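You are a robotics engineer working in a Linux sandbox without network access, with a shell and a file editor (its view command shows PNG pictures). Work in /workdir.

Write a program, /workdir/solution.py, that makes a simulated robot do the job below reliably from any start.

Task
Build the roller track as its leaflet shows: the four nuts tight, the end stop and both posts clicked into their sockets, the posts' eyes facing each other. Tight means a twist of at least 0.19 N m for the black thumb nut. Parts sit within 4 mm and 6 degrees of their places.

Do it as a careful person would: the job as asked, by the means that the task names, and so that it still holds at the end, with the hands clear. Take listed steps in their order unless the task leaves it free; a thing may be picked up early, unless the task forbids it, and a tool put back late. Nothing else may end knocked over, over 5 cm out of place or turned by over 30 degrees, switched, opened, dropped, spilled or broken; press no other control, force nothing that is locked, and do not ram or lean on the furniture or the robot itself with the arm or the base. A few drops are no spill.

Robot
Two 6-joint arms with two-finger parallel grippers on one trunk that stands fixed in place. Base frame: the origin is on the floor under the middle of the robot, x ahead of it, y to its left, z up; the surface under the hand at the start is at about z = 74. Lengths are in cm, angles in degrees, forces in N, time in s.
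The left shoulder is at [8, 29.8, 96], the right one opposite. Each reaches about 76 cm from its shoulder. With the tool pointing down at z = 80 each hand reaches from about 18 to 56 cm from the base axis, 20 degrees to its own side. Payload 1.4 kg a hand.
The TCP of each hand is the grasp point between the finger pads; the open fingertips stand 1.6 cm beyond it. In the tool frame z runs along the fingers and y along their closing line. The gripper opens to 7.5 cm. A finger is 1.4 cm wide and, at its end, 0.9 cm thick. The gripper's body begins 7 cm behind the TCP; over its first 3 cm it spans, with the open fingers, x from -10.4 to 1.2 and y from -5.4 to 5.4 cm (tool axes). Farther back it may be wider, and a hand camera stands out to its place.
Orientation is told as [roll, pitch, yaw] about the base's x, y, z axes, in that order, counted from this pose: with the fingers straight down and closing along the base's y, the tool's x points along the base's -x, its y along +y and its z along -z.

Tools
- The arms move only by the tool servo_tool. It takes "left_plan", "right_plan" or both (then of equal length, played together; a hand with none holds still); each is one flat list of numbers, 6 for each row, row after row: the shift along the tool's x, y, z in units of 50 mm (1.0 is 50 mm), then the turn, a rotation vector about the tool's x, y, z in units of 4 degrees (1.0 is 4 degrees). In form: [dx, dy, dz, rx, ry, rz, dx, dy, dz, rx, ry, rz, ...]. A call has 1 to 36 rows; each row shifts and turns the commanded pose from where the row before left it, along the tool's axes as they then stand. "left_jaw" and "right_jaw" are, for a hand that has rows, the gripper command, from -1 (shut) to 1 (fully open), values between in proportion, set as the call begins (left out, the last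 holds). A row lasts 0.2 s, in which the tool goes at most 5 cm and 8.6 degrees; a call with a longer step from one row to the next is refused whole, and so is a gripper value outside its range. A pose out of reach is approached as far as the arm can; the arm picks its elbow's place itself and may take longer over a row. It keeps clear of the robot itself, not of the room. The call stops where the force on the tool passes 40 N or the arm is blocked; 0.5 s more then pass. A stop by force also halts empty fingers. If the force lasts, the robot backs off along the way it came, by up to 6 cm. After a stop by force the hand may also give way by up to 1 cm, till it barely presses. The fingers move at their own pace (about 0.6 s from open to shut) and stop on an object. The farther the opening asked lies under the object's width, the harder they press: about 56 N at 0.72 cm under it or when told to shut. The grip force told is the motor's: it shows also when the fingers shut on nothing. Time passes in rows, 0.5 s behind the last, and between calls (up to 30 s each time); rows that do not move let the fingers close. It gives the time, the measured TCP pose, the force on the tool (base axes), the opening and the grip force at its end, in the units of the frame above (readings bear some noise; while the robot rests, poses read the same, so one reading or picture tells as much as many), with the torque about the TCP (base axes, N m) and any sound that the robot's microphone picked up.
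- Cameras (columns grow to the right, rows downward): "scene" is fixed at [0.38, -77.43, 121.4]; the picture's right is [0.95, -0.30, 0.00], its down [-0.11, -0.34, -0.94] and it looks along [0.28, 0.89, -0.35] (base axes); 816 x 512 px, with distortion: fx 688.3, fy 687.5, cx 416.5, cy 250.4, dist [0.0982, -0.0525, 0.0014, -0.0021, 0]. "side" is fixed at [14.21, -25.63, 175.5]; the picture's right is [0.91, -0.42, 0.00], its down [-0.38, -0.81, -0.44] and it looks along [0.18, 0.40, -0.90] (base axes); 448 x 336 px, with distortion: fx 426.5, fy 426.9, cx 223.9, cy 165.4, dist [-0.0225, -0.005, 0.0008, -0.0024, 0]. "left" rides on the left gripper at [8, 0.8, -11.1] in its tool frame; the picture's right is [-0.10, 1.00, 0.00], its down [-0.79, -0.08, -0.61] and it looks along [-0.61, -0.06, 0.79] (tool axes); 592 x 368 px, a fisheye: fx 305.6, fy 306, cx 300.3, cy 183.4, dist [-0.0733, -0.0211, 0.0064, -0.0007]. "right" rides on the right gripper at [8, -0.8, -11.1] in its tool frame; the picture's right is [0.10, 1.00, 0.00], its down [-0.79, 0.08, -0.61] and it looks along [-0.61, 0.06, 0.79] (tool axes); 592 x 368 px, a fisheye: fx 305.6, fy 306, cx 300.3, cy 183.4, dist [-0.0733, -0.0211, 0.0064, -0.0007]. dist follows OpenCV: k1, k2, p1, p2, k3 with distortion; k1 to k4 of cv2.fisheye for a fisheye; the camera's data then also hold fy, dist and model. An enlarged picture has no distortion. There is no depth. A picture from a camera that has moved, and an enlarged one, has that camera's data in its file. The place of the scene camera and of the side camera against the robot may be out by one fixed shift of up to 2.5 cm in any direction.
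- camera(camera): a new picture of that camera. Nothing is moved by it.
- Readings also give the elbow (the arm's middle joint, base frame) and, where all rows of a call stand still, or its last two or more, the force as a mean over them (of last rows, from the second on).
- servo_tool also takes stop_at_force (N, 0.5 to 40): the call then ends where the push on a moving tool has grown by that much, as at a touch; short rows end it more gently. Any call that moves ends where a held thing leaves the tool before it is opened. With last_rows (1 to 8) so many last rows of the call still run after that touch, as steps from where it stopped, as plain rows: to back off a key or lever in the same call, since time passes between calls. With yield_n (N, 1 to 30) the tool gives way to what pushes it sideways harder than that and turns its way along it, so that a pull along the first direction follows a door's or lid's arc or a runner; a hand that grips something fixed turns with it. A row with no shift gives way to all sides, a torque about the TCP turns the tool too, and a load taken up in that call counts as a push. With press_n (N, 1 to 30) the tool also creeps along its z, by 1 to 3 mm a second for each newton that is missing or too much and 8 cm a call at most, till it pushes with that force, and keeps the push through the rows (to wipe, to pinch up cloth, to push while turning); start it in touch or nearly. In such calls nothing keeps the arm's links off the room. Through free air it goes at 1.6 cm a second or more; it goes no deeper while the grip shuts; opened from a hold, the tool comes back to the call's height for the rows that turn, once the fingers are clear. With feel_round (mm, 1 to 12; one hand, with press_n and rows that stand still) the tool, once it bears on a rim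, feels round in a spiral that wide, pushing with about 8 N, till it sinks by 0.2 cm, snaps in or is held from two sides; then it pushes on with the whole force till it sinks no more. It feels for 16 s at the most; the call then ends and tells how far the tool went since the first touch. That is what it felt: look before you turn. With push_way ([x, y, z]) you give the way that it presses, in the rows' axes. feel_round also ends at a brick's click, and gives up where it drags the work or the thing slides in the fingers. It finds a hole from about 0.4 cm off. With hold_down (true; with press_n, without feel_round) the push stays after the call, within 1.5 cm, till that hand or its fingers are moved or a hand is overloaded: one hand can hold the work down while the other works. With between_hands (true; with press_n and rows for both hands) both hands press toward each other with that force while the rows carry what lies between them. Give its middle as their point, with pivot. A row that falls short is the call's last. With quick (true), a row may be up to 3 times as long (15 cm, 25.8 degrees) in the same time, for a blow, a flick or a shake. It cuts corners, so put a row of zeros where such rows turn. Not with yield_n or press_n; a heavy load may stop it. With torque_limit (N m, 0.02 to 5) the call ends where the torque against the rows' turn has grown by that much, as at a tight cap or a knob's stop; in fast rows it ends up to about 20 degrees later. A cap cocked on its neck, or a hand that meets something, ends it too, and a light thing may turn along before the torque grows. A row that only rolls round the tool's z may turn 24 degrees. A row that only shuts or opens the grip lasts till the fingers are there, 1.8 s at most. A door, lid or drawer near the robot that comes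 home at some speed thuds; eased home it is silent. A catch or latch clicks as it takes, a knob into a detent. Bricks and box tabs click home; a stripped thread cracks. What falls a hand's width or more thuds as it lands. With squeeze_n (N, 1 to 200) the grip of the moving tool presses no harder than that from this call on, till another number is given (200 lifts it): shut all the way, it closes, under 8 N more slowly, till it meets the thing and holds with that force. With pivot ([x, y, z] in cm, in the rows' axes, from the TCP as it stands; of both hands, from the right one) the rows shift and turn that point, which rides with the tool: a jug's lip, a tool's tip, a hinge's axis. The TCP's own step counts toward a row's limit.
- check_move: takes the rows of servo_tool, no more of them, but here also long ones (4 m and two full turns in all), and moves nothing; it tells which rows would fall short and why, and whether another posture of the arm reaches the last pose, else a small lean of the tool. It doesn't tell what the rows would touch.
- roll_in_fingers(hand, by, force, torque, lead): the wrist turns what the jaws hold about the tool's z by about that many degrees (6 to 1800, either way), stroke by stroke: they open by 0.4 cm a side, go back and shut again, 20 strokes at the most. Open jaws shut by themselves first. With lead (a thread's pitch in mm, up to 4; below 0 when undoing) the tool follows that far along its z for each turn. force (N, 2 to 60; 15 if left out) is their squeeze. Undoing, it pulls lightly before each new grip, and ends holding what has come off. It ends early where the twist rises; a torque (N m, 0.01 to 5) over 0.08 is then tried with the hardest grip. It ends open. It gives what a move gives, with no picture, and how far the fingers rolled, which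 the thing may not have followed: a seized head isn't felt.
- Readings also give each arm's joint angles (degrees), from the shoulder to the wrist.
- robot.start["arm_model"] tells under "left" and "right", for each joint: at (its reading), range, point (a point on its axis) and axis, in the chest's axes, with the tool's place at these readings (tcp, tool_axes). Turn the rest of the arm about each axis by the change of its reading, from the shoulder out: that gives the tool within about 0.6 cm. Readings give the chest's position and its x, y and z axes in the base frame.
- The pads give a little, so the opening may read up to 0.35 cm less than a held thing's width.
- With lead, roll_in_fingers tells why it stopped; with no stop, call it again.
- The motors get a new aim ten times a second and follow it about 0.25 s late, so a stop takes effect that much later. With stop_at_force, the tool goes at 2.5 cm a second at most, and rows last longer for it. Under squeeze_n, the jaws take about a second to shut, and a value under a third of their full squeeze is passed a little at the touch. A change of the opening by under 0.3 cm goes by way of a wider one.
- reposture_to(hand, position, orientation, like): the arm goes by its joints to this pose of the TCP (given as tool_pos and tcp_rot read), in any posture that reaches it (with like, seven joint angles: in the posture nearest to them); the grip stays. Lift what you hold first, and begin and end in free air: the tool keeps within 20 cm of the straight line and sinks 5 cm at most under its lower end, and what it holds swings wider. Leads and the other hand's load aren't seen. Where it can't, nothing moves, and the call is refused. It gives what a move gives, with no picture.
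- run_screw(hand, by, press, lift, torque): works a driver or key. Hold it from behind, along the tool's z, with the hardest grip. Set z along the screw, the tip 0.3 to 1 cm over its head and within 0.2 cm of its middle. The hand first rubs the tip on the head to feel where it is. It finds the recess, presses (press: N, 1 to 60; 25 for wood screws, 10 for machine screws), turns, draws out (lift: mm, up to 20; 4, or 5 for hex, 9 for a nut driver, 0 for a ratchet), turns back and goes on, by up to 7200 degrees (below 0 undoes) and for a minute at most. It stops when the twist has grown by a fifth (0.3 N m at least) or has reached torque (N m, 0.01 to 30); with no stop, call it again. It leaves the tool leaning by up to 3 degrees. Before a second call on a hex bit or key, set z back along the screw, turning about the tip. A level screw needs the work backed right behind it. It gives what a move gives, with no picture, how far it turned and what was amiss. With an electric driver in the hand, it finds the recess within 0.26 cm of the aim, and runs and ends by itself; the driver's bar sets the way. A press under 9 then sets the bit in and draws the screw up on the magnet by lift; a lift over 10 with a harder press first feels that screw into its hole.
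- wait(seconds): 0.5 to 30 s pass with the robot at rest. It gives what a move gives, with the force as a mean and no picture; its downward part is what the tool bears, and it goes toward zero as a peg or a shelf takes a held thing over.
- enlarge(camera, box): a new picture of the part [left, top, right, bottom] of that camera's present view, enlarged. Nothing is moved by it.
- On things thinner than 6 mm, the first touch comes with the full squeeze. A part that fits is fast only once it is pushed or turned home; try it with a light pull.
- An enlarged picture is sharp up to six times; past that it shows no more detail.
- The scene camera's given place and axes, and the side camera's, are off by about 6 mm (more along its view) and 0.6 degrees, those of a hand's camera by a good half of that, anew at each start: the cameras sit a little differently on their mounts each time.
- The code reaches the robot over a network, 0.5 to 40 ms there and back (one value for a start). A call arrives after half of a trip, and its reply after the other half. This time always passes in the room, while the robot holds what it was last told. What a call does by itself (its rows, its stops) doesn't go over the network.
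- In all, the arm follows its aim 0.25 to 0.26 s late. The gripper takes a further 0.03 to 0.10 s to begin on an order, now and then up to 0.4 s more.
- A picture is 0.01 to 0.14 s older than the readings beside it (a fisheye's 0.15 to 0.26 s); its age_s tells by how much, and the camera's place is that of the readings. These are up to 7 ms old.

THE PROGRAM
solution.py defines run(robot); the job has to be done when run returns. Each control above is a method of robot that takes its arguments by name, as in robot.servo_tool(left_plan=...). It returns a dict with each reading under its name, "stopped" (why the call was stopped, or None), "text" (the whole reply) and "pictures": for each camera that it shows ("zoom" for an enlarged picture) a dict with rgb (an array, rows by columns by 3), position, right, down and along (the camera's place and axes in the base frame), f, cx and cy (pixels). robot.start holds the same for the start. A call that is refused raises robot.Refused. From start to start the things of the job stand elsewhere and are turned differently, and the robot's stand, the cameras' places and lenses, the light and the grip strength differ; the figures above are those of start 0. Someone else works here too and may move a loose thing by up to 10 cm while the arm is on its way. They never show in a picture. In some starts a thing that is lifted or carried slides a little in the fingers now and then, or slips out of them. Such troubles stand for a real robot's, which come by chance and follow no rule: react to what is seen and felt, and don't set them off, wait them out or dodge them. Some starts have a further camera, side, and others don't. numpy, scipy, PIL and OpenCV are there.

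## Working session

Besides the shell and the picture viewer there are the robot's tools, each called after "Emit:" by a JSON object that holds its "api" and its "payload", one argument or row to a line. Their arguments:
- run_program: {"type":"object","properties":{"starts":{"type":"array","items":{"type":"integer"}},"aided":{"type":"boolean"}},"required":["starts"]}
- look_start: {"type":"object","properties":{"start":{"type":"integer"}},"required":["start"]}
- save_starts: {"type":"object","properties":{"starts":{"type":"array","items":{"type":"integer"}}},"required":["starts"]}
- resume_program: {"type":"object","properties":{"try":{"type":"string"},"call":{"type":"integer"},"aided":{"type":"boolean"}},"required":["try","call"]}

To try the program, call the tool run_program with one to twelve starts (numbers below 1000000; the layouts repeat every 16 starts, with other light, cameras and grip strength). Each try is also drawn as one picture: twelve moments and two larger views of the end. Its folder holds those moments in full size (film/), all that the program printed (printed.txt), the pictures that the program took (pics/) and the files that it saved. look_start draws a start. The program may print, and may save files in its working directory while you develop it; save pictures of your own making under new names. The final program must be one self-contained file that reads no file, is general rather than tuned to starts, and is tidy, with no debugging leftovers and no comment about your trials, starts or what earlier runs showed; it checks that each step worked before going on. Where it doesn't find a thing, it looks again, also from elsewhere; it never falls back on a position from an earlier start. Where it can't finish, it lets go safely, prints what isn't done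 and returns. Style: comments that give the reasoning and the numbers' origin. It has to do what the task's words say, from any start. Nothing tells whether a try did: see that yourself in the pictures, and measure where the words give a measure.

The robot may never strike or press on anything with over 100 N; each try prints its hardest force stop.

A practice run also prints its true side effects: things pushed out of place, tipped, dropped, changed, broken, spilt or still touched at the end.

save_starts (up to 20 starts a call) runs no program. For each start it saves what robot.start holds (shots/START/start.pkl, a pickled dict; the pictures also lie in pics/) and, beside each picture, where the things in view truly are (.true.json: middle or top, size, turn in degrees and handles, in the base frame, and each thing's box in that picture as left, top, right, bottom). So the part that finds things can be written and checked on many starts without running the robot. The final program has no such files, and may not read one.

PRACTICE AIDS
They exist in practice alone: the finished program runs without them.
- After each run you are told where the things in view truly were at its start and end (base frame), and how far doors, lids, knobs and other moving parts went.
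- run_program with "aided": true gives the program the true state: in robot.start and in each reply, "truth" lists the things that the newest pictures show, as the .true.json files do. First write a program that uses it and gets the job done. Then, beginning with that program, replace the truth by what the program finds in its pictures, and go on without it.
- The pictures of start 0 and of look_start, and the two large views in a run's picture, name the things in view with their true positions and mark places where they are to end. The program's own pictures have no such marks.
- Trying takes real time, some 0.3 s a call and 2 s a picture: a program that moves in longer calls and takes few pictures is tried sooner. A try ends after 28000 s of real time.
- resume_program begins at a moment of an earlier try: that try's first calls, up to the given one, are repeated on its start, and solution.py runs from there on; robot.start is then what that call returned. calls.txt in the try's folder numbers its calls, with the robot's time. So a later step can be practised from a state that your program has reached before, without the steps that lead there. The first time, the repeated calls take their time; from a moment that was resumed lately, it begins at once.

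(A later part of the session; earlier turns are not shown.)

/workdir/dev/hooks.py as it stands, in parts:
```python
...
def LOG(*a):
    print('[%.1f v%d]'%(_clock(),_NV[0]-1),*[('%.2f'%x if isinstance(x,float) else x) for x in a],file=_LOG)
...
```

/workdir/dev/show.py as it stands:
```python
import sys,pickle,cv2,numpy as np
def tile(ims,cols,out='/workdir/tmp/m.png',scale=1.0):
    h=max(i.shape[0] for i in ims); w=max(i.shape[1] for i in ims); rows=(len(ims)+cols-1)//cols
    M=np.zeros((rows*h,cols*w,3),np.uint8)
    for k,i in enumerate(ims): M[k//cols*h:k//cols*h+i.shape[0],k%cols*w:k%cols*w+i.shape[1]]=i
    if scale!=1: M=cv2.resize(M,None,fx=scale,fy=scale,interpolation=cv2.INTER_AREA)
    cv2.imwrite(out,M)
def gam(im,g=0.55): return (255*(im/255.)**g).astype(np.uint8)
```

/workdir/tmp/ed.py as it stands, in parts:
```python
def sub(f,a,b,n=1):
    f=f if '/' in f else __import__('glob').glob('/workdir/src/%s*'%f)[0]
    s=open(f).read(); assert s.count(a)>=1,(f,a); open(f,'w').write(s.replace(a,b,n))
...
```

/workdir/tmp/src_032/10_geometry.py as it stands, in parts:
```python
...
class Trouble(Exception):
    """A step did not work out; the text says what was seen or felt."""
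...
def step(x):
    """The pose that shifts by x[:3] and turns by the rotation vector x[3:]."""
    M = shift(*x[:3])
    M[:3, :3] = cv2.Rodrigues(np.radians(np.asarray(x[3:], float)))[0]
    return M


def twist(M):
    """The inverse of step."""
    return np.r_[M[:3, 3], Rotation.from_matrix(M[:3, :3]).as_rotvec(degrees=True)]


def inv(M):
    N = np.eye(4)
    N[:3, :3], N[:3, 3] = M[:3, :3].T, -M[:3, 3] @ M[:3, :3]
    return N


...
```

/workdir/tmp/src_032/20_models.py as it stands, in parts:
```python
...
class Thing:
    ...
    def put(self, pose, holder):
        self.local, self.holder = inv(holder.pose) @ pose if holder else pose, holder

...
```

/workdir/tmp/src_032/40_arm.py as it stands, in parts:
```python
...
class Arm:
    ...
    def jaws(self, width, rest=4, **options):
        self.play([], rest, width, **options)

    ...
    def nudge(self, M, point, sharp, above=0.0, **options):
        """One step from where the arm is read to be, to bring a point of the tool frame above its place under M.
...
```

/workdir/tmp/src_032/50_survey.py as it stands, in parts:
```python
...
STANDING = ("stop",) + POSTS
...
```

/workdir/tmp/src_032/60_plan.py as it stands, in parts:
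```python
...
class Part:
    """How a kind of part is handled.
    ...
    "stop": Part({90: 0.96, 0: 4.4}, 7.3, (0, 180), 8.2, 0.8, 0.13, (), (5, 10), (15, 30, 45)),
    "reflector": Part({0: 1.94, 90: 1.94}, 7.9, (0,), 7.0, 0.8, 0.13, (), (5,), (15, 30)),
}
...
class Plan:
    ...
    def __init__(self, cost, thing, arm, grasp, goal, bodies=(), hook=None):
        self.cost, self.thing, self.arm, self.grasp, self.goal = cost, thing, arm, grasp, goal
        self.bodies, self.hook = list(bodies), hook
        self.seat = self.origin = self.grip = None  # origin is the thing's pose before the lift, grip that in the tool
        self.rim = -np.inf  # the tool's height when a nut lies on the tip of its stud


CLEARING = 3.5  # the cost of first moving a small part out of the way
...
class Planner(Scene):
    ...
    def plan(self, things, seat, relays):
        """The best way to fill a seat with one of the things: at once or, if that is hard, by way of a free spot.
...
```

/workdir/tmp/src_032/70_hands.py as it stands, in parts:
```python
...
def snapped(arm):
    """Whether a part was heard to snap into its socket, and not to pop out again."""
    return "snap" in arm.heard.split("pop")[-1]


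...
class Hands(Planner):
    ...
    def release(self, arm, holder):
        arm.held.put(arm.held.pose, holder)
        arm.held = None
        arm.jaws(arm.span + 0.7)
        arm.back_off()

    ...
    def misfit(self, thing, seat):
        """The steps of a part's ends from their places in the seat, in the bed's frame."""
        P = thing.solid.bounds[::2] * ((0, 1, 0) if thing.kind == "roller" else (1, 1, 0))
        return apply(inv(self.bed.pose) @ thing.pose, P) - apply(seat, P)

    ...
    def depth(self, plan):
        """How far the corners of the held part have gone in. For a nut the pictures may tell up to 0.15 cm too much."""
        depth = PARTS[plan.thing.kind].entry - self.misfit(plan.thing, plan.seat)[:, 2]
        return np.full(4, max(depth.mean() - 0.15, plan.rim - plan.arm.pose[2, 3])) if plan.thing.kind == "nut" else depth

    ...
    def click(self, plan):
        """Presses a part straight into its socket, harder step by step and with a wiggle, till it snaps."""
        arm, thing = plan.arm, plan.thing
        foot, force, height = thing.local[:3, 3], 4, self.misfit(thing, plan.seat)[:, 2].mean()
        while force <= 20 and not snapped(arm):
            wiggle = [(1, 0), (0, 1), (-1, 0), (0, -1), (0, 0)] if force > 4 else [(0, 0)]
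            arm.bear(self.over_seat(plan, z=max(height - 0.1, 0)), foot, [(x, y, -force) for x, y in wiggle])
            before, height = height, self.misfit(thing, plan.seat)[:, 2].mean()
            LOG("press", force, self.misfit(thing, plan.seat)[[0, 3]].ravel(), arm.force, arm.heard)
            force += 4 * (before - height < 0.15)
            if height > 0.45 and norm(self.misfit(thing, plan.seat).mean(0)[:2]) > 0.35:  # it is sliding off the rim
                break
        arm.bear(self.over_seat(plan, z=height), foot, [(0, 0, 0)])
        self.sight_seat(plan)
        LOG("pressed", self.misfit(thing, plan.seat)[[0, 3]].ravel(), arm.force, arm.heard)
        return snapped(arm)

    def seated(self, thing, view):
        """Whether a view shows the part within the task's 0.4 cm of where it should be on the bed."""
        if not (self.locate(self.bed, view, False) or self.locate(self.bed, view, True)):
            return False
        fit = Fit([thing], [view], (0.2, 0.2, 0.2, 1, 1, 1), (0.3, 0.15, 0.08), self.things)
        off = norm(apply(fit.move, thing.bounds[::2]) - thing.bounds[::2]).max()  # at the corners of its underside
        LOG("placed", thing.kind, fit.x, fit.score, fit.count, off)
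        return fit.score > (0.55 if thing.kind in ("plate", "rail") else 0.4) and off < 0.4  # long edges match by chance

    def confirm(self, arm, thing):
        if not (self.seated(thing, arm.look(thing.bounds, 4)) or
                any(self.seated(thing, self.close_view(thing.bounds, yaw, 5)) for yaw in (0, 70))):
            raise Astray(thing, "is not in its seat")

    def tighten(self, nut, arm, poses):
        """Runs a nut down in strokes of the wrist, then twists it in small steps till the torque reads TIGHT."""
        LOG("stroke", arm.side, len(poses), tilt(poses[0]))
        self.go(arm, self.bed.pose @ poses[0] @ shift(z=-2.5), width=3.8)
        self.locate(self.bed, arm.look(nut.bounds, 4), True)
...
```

```bash
cd /workdir; for s in 66 71; do echo == $s; grep -n "PLAN stop\|PLAN sender\|TROUBLE" runs/032_start$s/log.txt | cut -c1-200; done; awk '/PLAN stop/{f=1} f' runs/032_start71/log.txt | grep -v "miss\|locate\|watch" | head -120 | cut -c1-200
```

```text
== 66
554:[1595.2 v177] PLAN stop left 1.58 [48.14 -4.53 77.43] [0.  0.  7.3] tilt 26 lean 26 26 0 0 
635:[1711.0 v205] PLAN sender left 0.93 [57.06 23.64 78.24] [0.  0.2 7.9] tilt 0 lean 5 1 -5 0 
873:[2010.3 v268] TROUBLE the sender does not go in 
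879:[2026.4 v270] PLAN sender left 0.00 [42.31 12.25 78.58] [0.  0.2 7.9] tilt 0 lean 1 1 0 0 
== 71
321:[586.0 v124] TROUBLE the rail does not show where it was 
580:[1553.6 v189] PLAN sender left 1.60 [43.64  1.2  78.3 ] [0.  0.2 7.9] tilt 0 lean 0 0 0 0 [56. 24.]
647:[1887.1 v207] PLAN stop left 1.49 [37.24 -7.9  77.41] [0.  0.  7.3] tilt 12 lean 12 11 0 0 
885:[2165.3 v272] TROUBLE the stop does not go in 
891:[2181.1 v274] PLAN stop left 1.49 [39.61  0.33 77.84] [0.  0.  7.3] tilt 12 lean 13 12 0 0 
969:[2277.9 v302] PLAN sender left 0.09 [56.08 24.   78.48] [0.  0.2 7.9] tilt 0 lean 0 0 0 0 
[1887.1 v207] PLAN stop left 1.49 [37.24 -7.9  77.41] [0.  0.  7.3] tilt 12 lean 12 11 0 0 
[1899.4 v209] down [ 0.02 -0.01  0.08 -0.13  0.18 -0.01] [-1.1  0.7 -0.1]
[1901.3 v209] shut 0.88 55.30 [ 0.13  0.08  0.25 -0.22  0.3   0.01]
[1902.8 v210] grip [ 0.02  0.01  0.01  0.51 -0.21 -0.04] [  0.82 299.  ] or [ 0.    0.01  0.07  0.53 -0.26 -0.06] [  0.81 297.  ]
[1907.2 v212] grip [ 0.02  0.02 -0.05  0.19  0.02  0.11] [  0.72 189.     0.52 186.  ] or [ 0.01  0.02 -0.05  0.19  0.09  0.13] [  0.72 190.     0.52 188.  ]
[1914.5 v214] grip [-0.01  0.05 -0.08  0.16  0.41  0.12] [  0.71 201.     0.6  191.  ] or [-0.02  0.05 -0.08  0.16  0.42  0.14] [  0.7  202.     0.59 190.  ]
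[1914.5 v214]   off [-0.02 -0.13  0.59 -0.03 -0.12  0.64] [-0.5  0.7  0.7]
[1918.2 v214]   off [-0.21 -0.1  -0.19 -0.21 -0.1  -0.08] [-1.8  1.   0.2]
[1919.5 v214]   off [-0.04  0.03 -0.07 -0.04  0.03  0.03] [-0.2  0.8 -2. ]
[1921.0 v214]   off [-0.06 -0.    0.01 -0.06  0.    0.04] [ 1.1 -1.1  0.1]
[1921.0 v216] grip [-0.02  0.02  0.13  0.16 -0.04  0.22] [  0.7   79.     0.61 184.  ] or [-0.01  0.02  0.13  0.14 -0.04  0.2 ] [  0.69  80.     0.61 182.  ]
[1921.0 v216]   off [-0.02 -0.01 -0.04 -0.03 -0.01 -0.01] [ 1.1 -1.1  0.1]
[1924.6 v216] landed [0.05 0.   0.32 0.04 0.01 0.44] [-1.   1.5 -0.3] 0.00
[1924.6 v218] grip [ 0.05 -0.   -0.01  0.33  0.09  0.16] [  0.72  54.     0.57 158.  ] or [ 0.05 -0.   -0.01  0.35  0.06  0.19] [  0.71  55.     0.57 158.  ]
[1924.6 v218] peck 0 0 [0.08 0.   0.35 0.06 0.01 0.46] [-1.   1.5 -0.3] 
[1928.0 v218] press 4 [ 0.04 -0.02  0.06  0.02 -0.01  0.08] [ 1.6 -0.4  0.1] 
[1929.4 v218] press 4 [ 0.03 -0.01 -0.09  0.02 -0.01 -0.09] [-1.3  0.4  4.1] 
[1930.7 v218] press 4 [ 0.01 -0.01 -0.12  0.   -0.01 -0.12] [-0.6  0.1  4.9] 
[1932.8 v218] press 8 [-0.08 -0.03 -0.19 -0.09 -0.02 -0.2 ] [ 1.2 -0.9  9.7] 
[1935.0 v218] press 12 [-0.11 -0.03 -0.21 -0.12 -0.02 -0.22] [ 0.3 -0.8 15.6] 
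[1937.1 v218] press 16 [-0.15 -0.05 -0.33 -0.16 -0.04 -0.32] [-1.6  0.  21.5] 
[1939.3 v218] press 20 [-0.28 -0.18 -0.4  -0.29 -0.18 -0.38] [ 1.4 -1.3 21.6] 
[1940.6 v220] grip [-0.05  0.05  0.04  0.01  0.08  0.08] [  0.53  31.     0.63 155.  ] or [-0.05  0.01  0.02 -0.09  0.05  0.02] [  0.49  32.     0.63 153.  ]
[1940.6 v220] pressed [-0.07  0.04 -0.1  -0.07  0.04 -0.12] [-0.5  0.3  4.4] 
[1944.3 v220]   off [ 0.02 -0.07  0.05  0.   -0.06  0.04] [ 1.1  0.1 -0.8]
[1944.3 v222] grip [ 0.05  0.01 -0.04  0.32 -0.08  0.16] [  0.67  74.     0.65 184.  ] or [ 0.05  0.   -0.04  0.33 -0.1   0.23] [  0.67  72.     0.61 184.  ]
[1944.3 v222]   off [ 0.04 -0.09 -0.02  0.02 -0.08 -0.04] [ 1.1  0.1 -0.8]
[1947.6 v222]   off [0.22 0.12 0.2  0.2  0.12 0.15] [ 1.7 -1.3 -0.9]
[1948.9 v222]   off [ 0.02 -0.07  0.02  0.   -0.06  0.01] [-0.4 -0.6 -0.2]
[1950.3 v222] landed [ 0.    0.02  0.32 -0.    0.02  0.41] [-2.5  0.9  0.2] 0.02
[1950.3 v224] grip [-0.    0.01  0.    0.42 -0.09  0.27] [  0.71  55.     0.6  158.  ] or [-0.    0.01  0.    0.35 -0.16  0.29] [  0.68  52.     0.6  161.  ]
[1950.3 v224] peck 0 0 [0.03 0.03 0.33 0.02 0.04 0.41] [-2.5  0.9  0.2] 
[1953.7 v224] press 4 [-0.05  0.05  0.01 -0.03  0.03  0.03] [ 0.9 -2.2  0.6] 
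[1955.0 v224] press 4 [-0.04  0.08 -0.1  -0.01  0.07 -0.1 ] [-2.7  0.5  4.2] 
[1957.2 v224] press 8 [-0.12  0.   -0.18 -0.09 -0.01 -0.17] [-0.7 -3.4  9. ] 
[1959.3 v224] press 12 [-0.13  0.   -0.23 -0.1  -0.01 -0.21] [-2.1 -0.3 13.5] 
[1961.4 v224] press 16 [-0.2  -0.06 -0.31 -0.18 -0.07 -0.29] [-2.3 -2.8 18.7] 
[1963.6 v224] press 20 [-0.29 -0.09 -0.36 -0.27 -0.1  -0.34] [-1.3 -1.2 21.3] 
[1964.9 v226] grip [-0.04  0.03 -0.01 -0.07  0.33  0.01] [  0.53  33.     0.63 155.  ] or [-0.04  0.02 -0.01 -0.09  0.37  0.  ] [  0.5   36.     0.62 154.  ]
[1964.9 v226] pressed [-0.04  0.01 -0.07 -0.01 -0.   -0.05] [-0.8 -0.2 -0.3] 
[1968.4 v226]   off [-0.02  0.01  0.12  0.    0.    0.15] [ 0.4 -0.7 -1.1]
[1968.4 v228] grip [ 0.03  0.01  0.    0.25 -0.4   0.29] [  0.69  85.     0.58 183.  ] or [ 0.03  0.01  0.    0.23 -0.4   0.27] [  0.66  88.     0.58 177.  ]
[1968.4 v228]   off [-0.02  0.08  0.08 -0.02  0.08  0.07] [ 0.4 -0.7 -1.1]
[1971.8 v228]   off [0.05 0.11 0.08 0.05 0.11 0.07] [-2.   0.3 -1. ]
[1973.1 v228]   off [-0.16 -0.1  -0.07 -0.16 -0.1  -0.05] [ 0.2 -1.  -0.5]
[1974.4 v228]   off [ 0.03  0.03  0.    0.02  0.03 -0.  ] [-0.9  0.  -0.1]
[1975.8 v228] landed [ 0.03 -0.04  0.27  0.02 -0.03  0.36] [-1.8  1.6  0. ] 0.06
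[1975.8 v230] grip [-0.01  0.02  0.01  0.35 -0.01  0.23] [  0.71  56.     0.57 159.  ] or [-0.01  0.02  0.01  0.32 -0.02  0.25] [  0.71  51.     0.58 164.  ]
[1975.8 v230] peck 0 0 [0.03 0.02 0.3  0.03 0.03 0.38] [-1.8  1.6  0. ] 
[1979.2 v230] press 4 [0.06 0.02 0.04 0.06 0.02 0.04] [ 1.9 -0.3  1.5] 
[1980.5 v230] press 4 [ 0.03  0.04 -0.14  0.04  0.04 -0.17] [ 0.8 -1.   7.6] 
[1981.9 v230] press 4 [ 0.03  0.04 -0.14  0.04  0.04 -0.17] [ 0.8 -1.3  7.5] 
[1984.0 v230] press 8 [-0.01  0.01 -0.16 -0.02  0.01 -0.18] [-2.7 -1.  10. ] 
[1986.2 v230] press 12 [-0.11 -0.02 -0.24 -0.11 -0.02 -0.26] [-1.4 -0.1 12.4] 
[1988.3 v230] press 16 [-0.13 -0.05 -0.26 -0.14 -0.04 -0.27] [-2.1 -0.9 14.5] 
[1990.4 v230] press 20 [-0.18 -0.05 -0.32 -0.18 -0.04 -0.33] [-2.4 -1.1 22.2] 
[1991.8 v232] grip [-0.02  0.02 -0.01 -0.07  0.33  0.  ] [  0.52  34.     0.63 154.  ] or [-0.02  0.01 -0.02 -0.05  0.3   0.04] [  0.52  34.     0.62 153.  ]
[1991.8 v232] pressed [-0.06  0.   -0.09 -0.04 -0.   -0.06] [-2.5  2.3  1.6] 
[1995.2 v232]   off [-0.04  0.1   0.1  -0.04  0.1   0.09] [-0.4  0.9 -1.8]
[1996.5 v232]   off [-0.    0.02  0.06 -0.01  0.02  0.06] [ 0.8  0.5 -0.4]
[1996.5 v234] grip [ 0.01  0.    0.02  0.2  -0.27  0.21] [  0.64  79.     0.61 182.  ] or [ 0.01  0.    0.02  0.2  -0.27  0.23] [  0.66  80.     0.6  182.  ]
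[1996.5 v234]   off [-0.    0.16  0.05 -0.02  0.17  0.01] [ 0.8  0.5 -0.4]
[2000.0 v234]   off [-0.03  0.02 -0.01 -0.06  0.03 -0.04] [ 1.3 -0.6 -0.4]
[2001.3 v234] landed [ 0.14 -0.04  0.32  0.1  -0.02  0.38] [-1.1  2.  -0.2] 0.04
[2001.3 v236] grip [ 0.03  0.01 -0.03  0.4  -0.04  0.29] [  0.75  53.     0.64 162.  ] or [ 0.03  0.01 -0.03  0.42 -0.06  0.3 ] [  0.75  53.     0.64 161.  ]
[2001.3 v236] peck 1 0 [ 0.09 -0.02  0.35  0.05 -0.    0.4 ] [-1.1  2.  -0.2] 
[2004.7 v236] press 4 [-0.02  0.02  0.06 -0.03  0.03  0.05] [ 1.4 -0.9 -0.6] 
[2006.0 v236] press 4 [-0.04  0.02 -0.11 -0.05  0.02 -0.11] [-0.6 -0.2  7.3] 
[2007.4 v236] press 4 [-0.04  0.02 -0.11 -0.05  0.02 -0.11] [-0.5  0.1  6.9] 
[2009.5 v236] press 8 [-0.12  0.05 -0.11 -0.13  0.05 -0.11] [-1.8  0.8  4. ] 
[2011.6 v236] press 12 [-0.22 -0.01 -0.2  -0.24 -0.   -0.2 ] [-0.8 -2.  10.8] 
[2013.8 v236] press 16 [-0.25  0.01 -0.22 -0.26  0.02 -0.2 ] [-0.4 -1.2 17. ] 
[2015.9 v236] press 20 [-0.43 -0.12 -0.4  -0.43 -0.12 -0.37] [-0.8 -1.8 22.4] 
[2018.1 v236] press 20 [-0.39 -0.08 -0.35 -0.4  -0.08 -0.34] [-1.  -0.8 20.6] 
[2019.4 v238] grip [-0.04  0.03  0.03 -0.08  0.25  0.04] [  0.56  34.     0.63 154.  ] or [-0.04  0.03  0.03 -0.06  0.21  0.09] [  0.57  34.     0.64 154.  ]
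[2019.4 v238] pressed [-0.    0.   -0.07 -0.01  0.01 -0.07] [-2.2  1.5 -1.1] 
[2022.9 v238]   off [ 0.06 -0.34  0.26  0.04 -0.33  0.27] [ 0.2 -0.5 -0.6]
[2024.2 v238]   off [ 0.   -0.18  0.05  0.   -0.18  0.09] [-0.9  1.   0. ]
[2025.6 v238]   off [-0.07 -0.08  0.01 -0.06 -0.08  0.05] [-1.4  1.6 -0.2]
[2026.9 v238]   off [ 0.01  0.   -0.03  0.02 -0.    0.02] [-3.2  1.  -0.7]
[2026.9 v240] grip [ 0.05  0.02 -0.02  0.12 -0.32  0.2 ] [  0.68  83.     0.58 185.  ] or [ 0.05  0.02 -0.02  0.13 -0.31  0.19] [  0.69  85.     0.56 186.  ]
[2026.9 v240]   off [ 0.01  0.01 -0.06  0.01  0.   -0.02] [-3.2  1.  -0.7]
[2030.4 v240] landed [-0.02  0.03  0.29 -0.01  0.03  0.44] [-5.   0.9  1.8] 0.03
[2030.4 v242] grip [-0.02 -0.   -0.02  0.5   0.18  0.24] [  0.77  58.     0.58 160.  ] or [-0.02 -0.   -0.02  0.5   0.17  0.22] [  0.76  55.     0.58 159.  ]
[2030.4 v242] peck 1 180 [ 0.08 -0.03  0.33  0.07 -0.03  0.48] [-5.   0.9  1.8] 
[2033.8 v242] press 4 [ 0.05 -0.04  0.06  0.05 -0.04  0.09] [ 1.6 -1.2 -0.3] 
[2035.1 v242] press 4 [ 0.04 -0.09 -0.07  0.04 -0.09 -0.05] [ 0.2 -1.1  9.1] 
[2037.2 v242] press 8 [-0.01 -0.11 -0.13 -0.01 -0.11 -0.11] [-1.5 -1.6  8.7] 
[2039.4 v242] press 12 [-0.07 -0.08 -0.18 -0.07 -0.08 -0.17] [-0.1 -2.4 15.6] 
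[2041.5 v242] press 16 [-0.12 -0.12 -0.25 -0.11 -0.12 -0.22] [-2.1 -1.5 17.9] 
[2043.7 v242] press 20 [-0.21 -0.18 -0.36 -0.21 -0.18 -0.32] [-2.3 -1.6 23.3] 
[2045.0 v244] grip [-0.02  0.02  0.06 -0.06  0.19  0.01] [  0.54  35.     0.62 153.  ] or [-0.01  0.01  0.05  0.19  0.08  0.14] [  0.57  37.     0.62 154.  ]
[2045.0 v244] pressed [-0.04  0.02 -0.08 -0.01  0.01 -0.06] [-1.8 -0.1  3.8] 
[2048.6 v244]   off [-0.02  0.18  0.14 -0.01  0.18  0.16] [-0.8  0.  -1.4]
[2049.9 v244]   off [-0.12  0.05 -0.   -0.11  0.04  0.03] [-0.1  0.1  0.2]
[2051.2 v244]   off [ 0.04 -0.03  0.02  0.02 -0.02  0.05] [-0.3 -0.4  0.1]
[2051.2 v246] grip [ 0.02 -0.   -0.03  0.23 -0.29  0.21] [  0.72  82.     0.61 184.  ] or [ 0.02 -0.   -0.03  0.23 -0.29  0.23] [  0.72  83.     0.6  184.  ]
[2051.2 v246]   off [-0.01  0.15 -0.   -0.02  0.16 -0.01] [-0.3 -0.4  0.1]
[2054.8 v246]   off [ 0.06  0.1   0.01  0.04  0.11 -0.  ] [ 0.6 -0.8 -0.8]
[2056.1 v246]   off [ 0.07  0.09  0.01  0.04  0.11 -0.  ] [ 2.4 -0.2 -0.6]
[2057.4 v246]   off [ 0.06 -0.02 -0.04  0.02 -0.   -0.04] [ 2.4 -1.6  0.2]
[2058.8 v246] landed [0.09 0.02 0.31 0.06 0.04 0.38] [-2.4  1.2 -0.2] 0.06
[2058.8 v248] grip [-0.01  0.01 -0.03  0.37 -0.08  0.23] [  0.68  54.     0.61 159.  ] or [-0.01  0.01 -0.03  0.4  -0.07  0.26] [  0.73  54.     0.59 161.  ]
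[2058.8 v248] peck 1 60 [0.1  0.02 0.34 0.06 0.04 0.4 ] [-2.4  1.2 -0.2] 
[2062.1 v248] press 4 [-0.    0.03  0.15 -0.01  0.03  0.13] [ 1.8 -1.4 -0.8] 
[2063.4 v248] press 4 [-0.01  0.07  0.02 -0.01  0.07 -0.  ] [-0.8 -1.   4.2] 
[2065.6 v248] press 8 [-0.09  0.07 -0.09 -0.09  0.07 -0.12] [ 0.1 -1.6  7.2] 
[2067.7 v248] press 12 [-0.15  0.06 -0.17 -0.14  0.06 -0.19] [-0.7  0.  12.1] 
[2069.8 v248] press 16 [-0.18  0.03 -0.22 -0.18  0.03 -0.23] [-2.6 -1.3 14.8] 
[2072.0 v248] press 20 [-0.27 -0.06 -0.3  -0.27 -0.05 -0.33] [-0.9 -2.5 20.6] 
[2073.3 v250] grip [-0.    0.    0.04  0.28  0.29  0.18] [  0.66  34.     0.64 154.  ] or [-0.    0.    0.04  0.25  0.3   0.18] [  0.66  36.     0.64 154.  ]
[2073.3 v250] pressed [0.06 0.03 0.05 0.04 0.04 0.04] [ 1.3 -1.5  0.3] 
[2077.0 v250]   off [ 0.12 -0.14  0.26  0.11 -0.13  0.23] [ 0.6  0.1 -1.1]
[2078.3 v250]   off [0.05 0.01 0.13 0.06 0.01 0.11] [-1.6  0.9  0.3]
[2078.3 v252] grip [ 0.03  0.02  0.    0.16 -0.27  0.27] [  0.67  86.     0.54 183.  ] or [ 0.03  0.02  0.    0.15 -0.26  0.29] [  0.63  92.     0.55 175.  ]
[2078.3 v252]   off [0.03 0.09 0.12 0.04 0.08 0.08] [-1.6  0.9  0.3]
[2081.5 v252]   off [ 0.   -0.09  0.01 -0.   -0.09 -0.01] [-0.2  1.6 -0.2]
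[2082.8 v252]   off [0.09 0.08 0.06 0.09 0.08 0.04] [-1.1  0.   0.3]
[2084.2 v252]   off [ 0.   -0.01  0.    0.   -0.01 -0.01] [ 1.4 -1.  -0.4]
[2085.5 v252] landed [-0.27 -0.07  0.54 -0.26 -0.07  0.66] [-1.9  1.4 10.6] 0.00
```

```bash
cd /workdir; for d in runs/02[5-9]_start* runs/030_start* runs/032_start*; do n=$(grep -c "slipped" $d/log.txt 2>/dev/null); if [ "$n" != "0" ] && [ -n "$n" ]; then echo "== $d: $(tail -1 $d/printed.txt | cut -c1-80)"; grep -h "slipped\|SOUGHT" $d/log.txt | cut -c1-110; fi; done; cat dev/e19.py
```

```text
== runs/026_start40: 
    raise Astray("the %s slipped out of the fingers" % self.held.kind)
<run_path>.Astray: the rail slipped out of the fingers
== runs/027_start43: Trouble: no grasp brings a stop to its seat
[28.2 v3] SOUGHT rail [ 57.9  -12.79  74.58] 0.04
[54.4 v6] TROUBLE the stop slipped out of the fingers 
[64.8 v8] SOUGHT stop [ 37.6  -20.05  76.83] 83.75
[140.3 v24] SOUGHT rail [ 58.51 -15.35  74.59] 0.05
== runs/028_start51: All parts are put in.
[1229.8 v220] TROUBLE the rail slipped out of the fingers thud
[1245.6 v222] SOUGHT rail [44.96  1.66 74.58] 0.08
== runs/028_start52: Not done: nut, stop, reflector, sender
[634.0 v121] SOUGHT rail [65.87  0.21 74.6 ] 0.08
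[1700.9 v174] TROUBLE the nut slipped out of the fingers 
[1708.2 v176] SOUGHT nut [ 43.11 -12.61  74.7 ] 0.02
[1759.7 v180] SOUGHT nut [ 42.99 -12.28  74.7 ] 0.01
[1813.5 v184] SOUGHT nut [ 43.19 -12.15  74.7 ] 0.01
== runs/028_start53: Not done: stop, reflector, sender
[528.6 v108] TROUBLE the rail slipped out of the fingers 
[540.9 v110] SOUGHT rail [58.77  1.29 74.58] 0.02
[667.7 v125] SOUGHT rail [66.26 13.1  74.6 ] 0.05
[713.3 v128] SOUGHT rail [66.41 20.08 74.6 ] 0.05
[756.4 v131] SOUGHT rail [66.73 13.68 74.6 ] 0.05
[801.7 v134] SOUGHT rail [65.29 13.68 74.59] 0.06
[846.3 v137] SOUGHT rail [62.38  2.3  74.6 ] 0.05
== runs/028_start54: Not done: nut, nut, stop, reflector, sender
[649.9 v122] SOUGHT rail [61.52 -4.79 74.59] 0.06
[695.8 v125] SOUGHT rail [60.2  -4.75 74.59] 0.07
[1626.5 v209] TROUBLE the nut slipped out of the fingers 
[1637.2 v211] SOUGHT nut [35.67 -7.82 74.71] 0.02
== runs/028_start59: Not done: stop, reflector, sender
[611.5 v124] SOUGHT rail [ 61.71 -16.46  74.59] 0.06
[2980.7 v313] TROUBLE the stop slipped out of the fingers 
[2990.9 v315] SOUGHT stop [ 41.42 -15.46  74.91] 83.86
[3006.1 v317] SOUGHT stop [ 41.44 -15.44  74.92] 83.88
== runs/032_start62: Not done: plate, roller, roller, roller, roller, roller, rail, rail, nut, nut, n
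[201.8 v32] TROUBLE the plate slipped out of the fingers 
[278.1 v43] SOUGHT plate [72.89 17.67 76.3 ] 0.03
[580.8 v79] SOUGHT plate [68.99  2.05 76.3 ] 0.02
[682.5 v91] SOUGHT plate [68.94 -2.05 76.28] 0.14
[737.9 v101] SOUGHT plate [69.   -1.83 76.27] 0.19
== runs/032_start64: All parts are put in.
[1503.6 v178] TROUBLE the nut slipped out of the fingers thud
[1522.6 v182] SOUGHT nut [45.08 13.09 74.77] 0.15
[1866.1 v212] TROUBLE the reflector slipped out of the fingers snapthud
[1921.6 v218] SOUGHT reflector [41.62 -8.6  74.95] 89.15
[1984.2 v225] SOUGHT reflector [39.92 -0.82 78.31] 0.62
[2062.7 v243] SOUGHT sender [49.2   7.4  75.17] 89.48
[2124.3 v250] SOUGHT sender [45.5   7.39 78.25] 0.31
== runs/032_start65: All parts are put in.
[198.8 v32] TROUBLE the plate slipped out of the fingers thud
[373.8 v54] SOUGHT plate [40.85 29.37 77.37] 0.44
[845.3 v159] SOUGHT rail [65.91 -9.47 74.58] 0.04
[909.0 v168] TROUBLE the rail slipped out of the fingers 
[921.6 v170] SOUGHT rail [39.92 -2.58 75.57] 0.04
def _drop(job,thing,lean,height):
    "practice only: lets a part fall, to try the recovery"
    plan=job.cheapest(thing,None,False) 
    arm=plan.arm; job.reach(plan,plan.grasp.pick,plan.grasp.opening); job.pick(plan)
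    spots=job.free_spots(thing,RESTS[thing.kind][-1]); best=(np.inf,None)
    for c,M in spots[:300:3]:
        for a in range(0,360,30):
            T=M@shift(z=height)@Rz(a)@Ry(lean)@DOWN
            if c<best[0]: best=min(best,(c+job.leaning(arm,thing,T,5),T),key=first)
    job.go(arm,best[1]); LOG('DROP',thing.kind,thing.middle,tilt(thing.pose))
    thing.put(thing.pose,None); arm.held=None; arm.jaws(7.5); arm.back_off(); job.lost.append(thing)
def _recover(job,thing,insert):
    for _ in range(9):
        try:
            if _clock()>720: return
            while job.lost: job.seek(job.lost[0]); job.lost.pop(0)
            CHECK(job,'sought')
            if thing.pose[2,2]>0.8: LOG('UPRIGHT'); return True
            job.stuck=[]; plan=job.next_move([thing],SEATS[thing.kind][0],0); arm=plan.arm
            LOG('PLAN',plan.thing.kind,arm.side,plan.cost,plan.thing.middle,"lean %.0f %.0f"%(tilt(plan.thing.pose@plan.grasp.pick),tilt(plan.goal@plan.grasp.hold)),plan.goal[:2,3],tilt(plan.goal))
            job.carry_out(plan)
        except Trouble as t:
            LOG('TROUBLE',t); CHECK(job,'trouble')
            if isinstance(t,Missing): return
            for arm in job.arms: job.free(arm,t)
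def run(robot):
    try:
        job=SKIP(Job,robot)
        easiest=lambda kind: min([t for t in job.things if t.kind==kind and not t.holder],key=lambda t:norm((t.middle-(42,10*np.sign(t.middle[1]),0))[:2]))
        if _START in (35,40,45,47,32,39):
            nut=easiest('nut')
            for lean,h in {35:[(-60,7),(-40,9)],40:[(-45,5),(-65,9)],45:[(-65,9),(-30,6)],47:[(-55,4.5),(-65,8)],32:[(-65,6),(-50,9)],39:[(-70,8),(-45,5)]}[_START]*2:
                if _clock()>480: break
                _drop(job,nut,lean,h)
                if not _recover(job,nut,False): break
        elif _START in (34,44,38):
            t=easiest({34:'stop',44:'sender',38:'reflector'}[_START]); _drop(job,t,-40,8.5)
            if _recover(job,t,True): job.fill(t.kind,SEATS[t.kind][0]); CHECK(job,'in')
        else:
            Job.tighten=lambda *a:None; Job.confirm=lambda *a:None
            job.fill('rail',SEATS['rail'][0]); CHECK(job,'rail')
            for kind,k in (('nut',0),('nut',2),('rail',1),('nut',1),('nut',3)):
                if _clock()>640: break
                job.fill(kind,SEATS[kind][k]); CHECK(job,'%s%d'%(kind,k))
    except Exception: LOG(_tb.format_exc())
```

```bash
cd /workdir; cat dev/off.py dev/p1.py dev/w.py tmp/ed.py; ls runs/032_start62 runs/032_start62/film; nproc; free -g
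```

```text
import os; os.environ['OMP_NUM_THREADS']=os.environ['OPENBLAS_NUM_THREADS']='1'
import pickle,glob,time,sys,numpy as np,cv2
from show import tile,gam
OFFLINE=True
exec(compile(''.join(open(f).read() for f in sorted(glob.glob('/workdir/src/*.py'))),'src','exec'))
np.set_printoptions(suppress=True,precision=2,linewidth=200)
LOG=print
START=pickle.load(open('/workdir/shots/0/start.pkl','rb')); TRUTH=pickle.load(open('/workdir/tmp/truth.pkl','rb'))
class _R: start=START
def rundir(r): return glob.glob(f'/workdir/runs/{r}*')[0]
def load(r,idx=None,arms=None):
    d=rundir(r); fs=sorted(glob.glob(d+'/pics/*_zoom.png'),key=lambda f:int(os.path.basename(f).split('_')[0])); ms=sorted(int(os.path.basename(f)[:-4]) for f in glob.glob(d+'/views/*.pkl')); out=[]
    for i,f in zip(ms,fs[-len(ms):] if len(fs)>len(ms) else fs):
        if idx is not None and i not in idx: continue
        m=pickle.load(open(f'{d}/views/{i}.pkl','rb'))
        a=Arm(_R,m['side']) if arms is None else arms.setdefault(m['side'],Arm(_R,m['side']))
        for k in('told_mount','mount','offsets','base','width'): setattr(a,k,m[k])
        a.lash=m.get('lash',np.zeros(6)); a.white=m.get('white'); a.told_base=m.get('told_base',m['base']); a.first=m.get('first',a.first); a.errors=m.get('errors',a.errors)
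        v=View(a,{**m['pic'],'rgb':np.ascontiguousarray(cv2.imread(f)[:,:,::-1])}); v.meta=m; v.index=i
        v.things=[Thing(k,p) for k,p in m['things']]; out.append(v)
        for t,h in zip(v.things,m.get('holders',[])):
            if h is not None: t.put(t.pose,v.things[h])
        a.read=v.read; a.lash=np.zeros(6); a.fix=m.get('fix',np.eye(4))
        for M,w,h in m.get('other',[]):
            if h is not None:
                v.fix=a.fix; v.beside=gripper(M,w,SOLID_FINGERS)+[(CAMERA,M)]
                f=Fit([v.things[0]]+[t for t in v.things if t.holder is v.things[0]],[v],(1.5,1.5,1.5,.8,.8,.8),(1,.5,.2,.08),v.things); v.fix=inv(f.move)@v.fix
        if m.get('hi') is not None: a.held=v.things[m['hi']]; a.held.put(v.tool@m['held'][1],a)
    return out
def draw(v,items=(),scale=1,g=0.8,label=None):
    im=cv2.resize(gam(v.rgb[:,:,::-1],g),None,fx=scale,fy=scale,interpolation=cv2.INTER_CUBIC if scale>1 else cv2.INTER_AREA)
    for t in items:
        m=Match(v,[t],np.eye(4),0.05,[x for x in items if x is not t])
        if not len(m.P): continue
        w=m.hits(np.eye(4))
        for p,k in zip(m.px,w): cv2.circle(im,tuple(np.round(((p+.5)*scale-.5)*8).astype(int)),7,(0,255,0) if k>0.3 else (255,0,255),-1,cv2.LINE_AA,3)
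    cv2.putText(im,label or str(v.index),(3,14),0,.5,(0,0,255),1,cv2.LINE_AA); return im
def job_from(run,name,cls=None):
    g=dict(globals()); g['OFFLINE']=True; exec(open('/workdir/dev/hooks.py').read(),g)
    return g['RESTORE'](cls or globals().get('Job',Hands),None,sorted(glob.glob(rundir(run)+'/ck_*_%s.pkl'%name))[-1])
from off import *
def layout(L):
    f=[f for f in sorted(glob.glob('/workdir/runs/*/ck_*survey.pkl')) if int(f.split('/')[-2].split('start')[1])%16==L%16][-1]
    return job_from(f.split('/')[-2],'survey')
SKIPK=os.environ.get('SK','').split()
def pitch(g): return np.degrees(np.arctan2(g.hold[2,0],-g.hold[2,2]))
def sim(job,show=None):
  o=''
  for kind in PARTS:
    if kind in SKIPK:
        for t,s in zip([t for t in job.things if t.kind==kind],SEATS[kind]): t.local,t.holder=s,job.bed
        continue
    o+=' '+kind[:3].upper()
    for seat in SEATS[kind]:
      relays=0; job.stuck=[]
      for i in range(8):
        ts=sorted([t for t in job.things if t.kind==kind and t.holder is not job.bed],key=lambda t:norm(t.middle-job.arms[0].base))
        t0=time.time()
        try: p=job.next_move(ts,seat,relays)
        except Trouble: o+=' NONE'+str(ts[0].middle[:2].round()); show and show(job,None,kind); break
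        show and show(job,p,kind)
        g=p.grasp; o+=' '+('' if p.thing.kind==kind and len(ts)<2 or p.seat is not None else p.thing.kind[:3]+':')+'%s%.1f'%(p.arm.side[0],p.cost)+('{%.0fs}'%(time.time()-t0) if time.time()-t0>12 else '')
        if not g: o+='RAKE(%.0f l%.0f a%.0f)'%(p.hook[0,3],tilt(p.hook),heading(inv(p.thing.pose)@p.goal)); p.thing.local=p.goal; continue
        H=g.hold; o+='(o%.0f p%.0f r%d s%d)'%(abs(H[0,3]),pitch(g),g.roll,g.swivel) if p.cost>3.6 or abs(g.roll)>8 else ''
        if p.seat is not None:
            p.thing.local,p.thing.holder=p.seat,job.bed
            if kind=='nut':
                a,P=job.stroke(p.thing,p.arm); o+='/%s%d'%(a.side[0],len(P)) if len(P)<24 else ''
            break
        relays+=p.thing.kind==kind; p.thing.local,p.thing.holder=p.goal,None; o+='>[%.0f,%.0f]'%tuple(p.goal[:2,3])
  return o
if __name__=='__main__':
 for L in map(int,sys.argv[1:]):
  t0=time.time(); o=sim(layout(L)); print(L,'%.0fs'%(time.time()-t0),o,flush=True)
from off import *
# w.py run:idx ... : views from several runs, with things as known at that time
a=sys.argv[1:]; sc=.66; bare='-b' in a; a=[x for x in a if x!='-b']
if '-s' in a: i=a.index('-s'); sc=float(a[i+1]); del a[i:i+2]
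ims=[]
for x in a:
    r,i=x.split(':'); r=r.replace('/','_start')
    for v in load(r,list(map(int,i.split(',')))): ims.append(draw(v,[] if bare else v.things,sc,label='%s %d'%(r[-2:],v.index)))
tile(ims,2 if len(ims)<5 else 3 if len(ims)<10 else 4)
def sub(f,a,b,n=1):
    f=f if '/' in f else __import__('glob').glob('/workdir/src/%s*'%f)[0]
    s=open(f).read(); assert s.count(a)>=1,(f,a); open(f,'w').write(s.replace(a,b,n))
def cut(f,a,b,new):
    "replaces from a up to (not including) b"
    f=f if '/' in f else __import__('glob').glob('/workdir/src/%s*'%f)[0]
    s=open(f).read(); i=s.index(a); j=s.index(b,i) if b else len(s); open(f,'w').write(s[:i]+new+s[j:])
runs/032_start62:
arm.txt
calls.txt
ck_141.20_survey.pkl
ck_187.60_plate0.pkl
ck_201.80_trouble.pkl
ck_278.10_trouble.pkl
ck_580.80_trouble.pkl
ck_682.50_trouble.pkl
ck_737.90_trouble.pkl
film
film.png
log.txt
pics
printed.txt
solution.py
views

runs/032_start62/film:
00_0s.png
01_23s.png
02_61s.png
03_81s.png
04_148s.png
05_193s.png
06_231s.png
07_295s.png
08_360s.png
09_443s.png
10_648s.png
11_749s.png
2
               total        used        free      shared  buff/cache   available
Mem:               3           0           3           0           0           3
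Swap:              0           0           0
```

```bash
cd /workdir; cat > tmp/e1.py <<'EOF'
from ed import *
sub('60','"reflector": Part({0: 1.94, 90: 1.94}, 7.9,','"reflector": Part({0: 1.94, 90: 1.94}, 8.2,')
sub('60','''        self.rim = -np.inf  # the tool's height when a nut lies on the tip of its stud
''','''        self.rim = -np.inf  # the tool's height when a nut lies on the tip of its stud
        self.presses = 0  # how often a part was pressed into its socket with the whole force and did not snap
''')
sub('70','''        arm.held.put(arm.held.pose, holder)
        arm.held = None
        arm.jaws(arm.span + 0.7)
''','''        thing, arm.held = arm.held, None
        thing.put(thing.pose, holder)
        arm.jaws(arm.span + (1.5 if thing.kind in STANDING and holder else 0.7))  # a brush can pop a part out of its socket
''')
sub('70','''        LOG("pressed", self.misfit(thing, plan.seat)[[0, 3]].ravel(), arm.force, arm.heard)
        return snapped(arm)
''','''        LOG("pressed", self.misfit(thing, plan.seat)[[0, 3]].ravel(), arm.force, arm.heard)
        if not snapped(arm) and self.depth(plan).min() > 0.5:
            plan.presses += 1
            if plan.presses == 1:
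                self.grip_higher(plan)
                return self.click(plan)
            if plan.presses == 4:
                raise Trouble("the %s does not snap in" % thing.kind)
        return snapped(arm)

    def grip_higher(self, plan):
        """Grips a part that stands loose in its socket 0.3 cm higher, in case a finger bears on a nut or rail beside it."""
        arm, thing, pose = plan.arm, plan.thing, plan.thing.pose
        arm.held = None
        arm.jaws(arm.span + 0.7)
        arm.nudge(arm.pose, (0, 0, 0), 9, 0.3)
        arm.jaws(0, 5)
        arm.held = thing
        plan.grip = thing.local = step(twist(inv(arm.pose) @ pose @ inv(plan.grip)) * (1, 0, 1, 0, 1, 0)) @ plan.grip
        LOG("higher", arm.width, self.misfit(thing, plan.seat)[[0, 3]].ravel(), inv(plan.grip)[:3, 3])
''')
EOF
PYTHONPATH=tmp python3 tmp/e1.py; cd dev; python3 w.py 032/62:33,34,35,36 -b -s 0.9; grep -n "v3[2-9]\|v4[0-4]" ../runs/032_start62/log.txt | cut -c1-250
```

```text
81:[198.5 v32] grip [ 0.04 -0.11 -0.01  0.19 -0.06 -0.21] [  0.73 301.  ] or [ 0.05 -0.1  -0.06  0.26 -0.55 -0.21] [  0.76 293.  ]
82:[201.8 v32] TROUBLE the plate slipped out of the fingers 
83:[201.8 v32] CHECK trouble cpu 86
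84:[205.2 v32]    miss [ 0.08 -0.97  1.52 -0.9  -0.17  1.6 ]
85:[208.9 v33]    miss [ 0.01  0.19 -0.05  0.54  0.01 -0.05]
86:[208.9 v34] plate [(0.22, array([71.1, 25.4, 74. ])), (0.2, array([69. , 31.7, 74. ])), (0.2, array([69. , 21.4, 74. ]))]
87:[215.2 v34]    miss [-0.06 -0.09 -0.37 -0.07  0.24 -0.49]
88:[215.2 v35]   close [0.15 0.13]
89:[219.3 v35]    miss [-0.07 -0.12  0.56 -0.46 -0.27  0.4 ]
90:[223.3 v35]    miss [ 0.33  0.08 -0.23  0.23 -0.22 -0.29]
91:[227.3 v36]    miss [-0.51  0.64 -0.38  0.49  0.67  1.17]
92:[230.9 v36]    miss [-0.01  0.38 -0.44 -0.09  0.42  0.  ]
93:[230.9 v37] plate [(0.21, array([69.8, 29.6, 74. ])), (0.21, array([71.3, 15.7, 74. ])), (0.19, array([69.3, 18.3, 74. ]))]
94:[240.1 v37]    miss [ 0.13 -1.12  2.81 -1.55 -0.18 -0.04]
95:[240.1 v38]   close [0.16 0.16]
96:[242.8 v38]    miss [-0.    0.36 -1.8   1.58  0.16 -0.09]
97:[242.8 v39]   close [0.18 0.26]
98:[245.3 v39]    miss [-0.    0.63 -0.94  0.45 -0.09 -0.09]
99:[245.3 v40]   close [0.12 0.12]
100:[249.6 v40]    miss [ 0.24 -0.1   0.46 -0.17 -0.76 -0.23]
101:[254.0 v40]    miss [ 0.05  0.29 -0.14  0.1  -0.26 -0.25]
102:[258.4 v41]    miss [-0.36  0.36 -0.54  0.9   0.45  0.49]
103:[261.6 v41]    miss [ 0.1   0.52 -0.42  0.15  0.7  -0.16]
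104:[261.6 v42] plate [(0.21, array([71.9, 16. , 74. ])), (0.21, array([68.7, 28.6, 74. ])), (0.16, array([69.9, 21. , 74. ]))]
105:[278.1 v42]    miss [-0.09 -0.57  0.55 -0.42 -0.13  0.33]
106:[278.1 v43]   close [0.22 0.34]
107:[278.1 v43] SOUGHT plate [72.89 17.67 76.3 ] 0.03
108:[278.1 v43] TROUBLE the plate cannot be brought to its seat from where it seems to be 
109:[278.1 v43] CHECK trouble cpu 114
110:[283.1 v43]    miss [-0.07  0.19 -0.92  0.65 -0.02 -0.04]
111:[286.5 v44]    miss [ 0.01 -0.11  1.14 -0.63 -0.    0.03]
```

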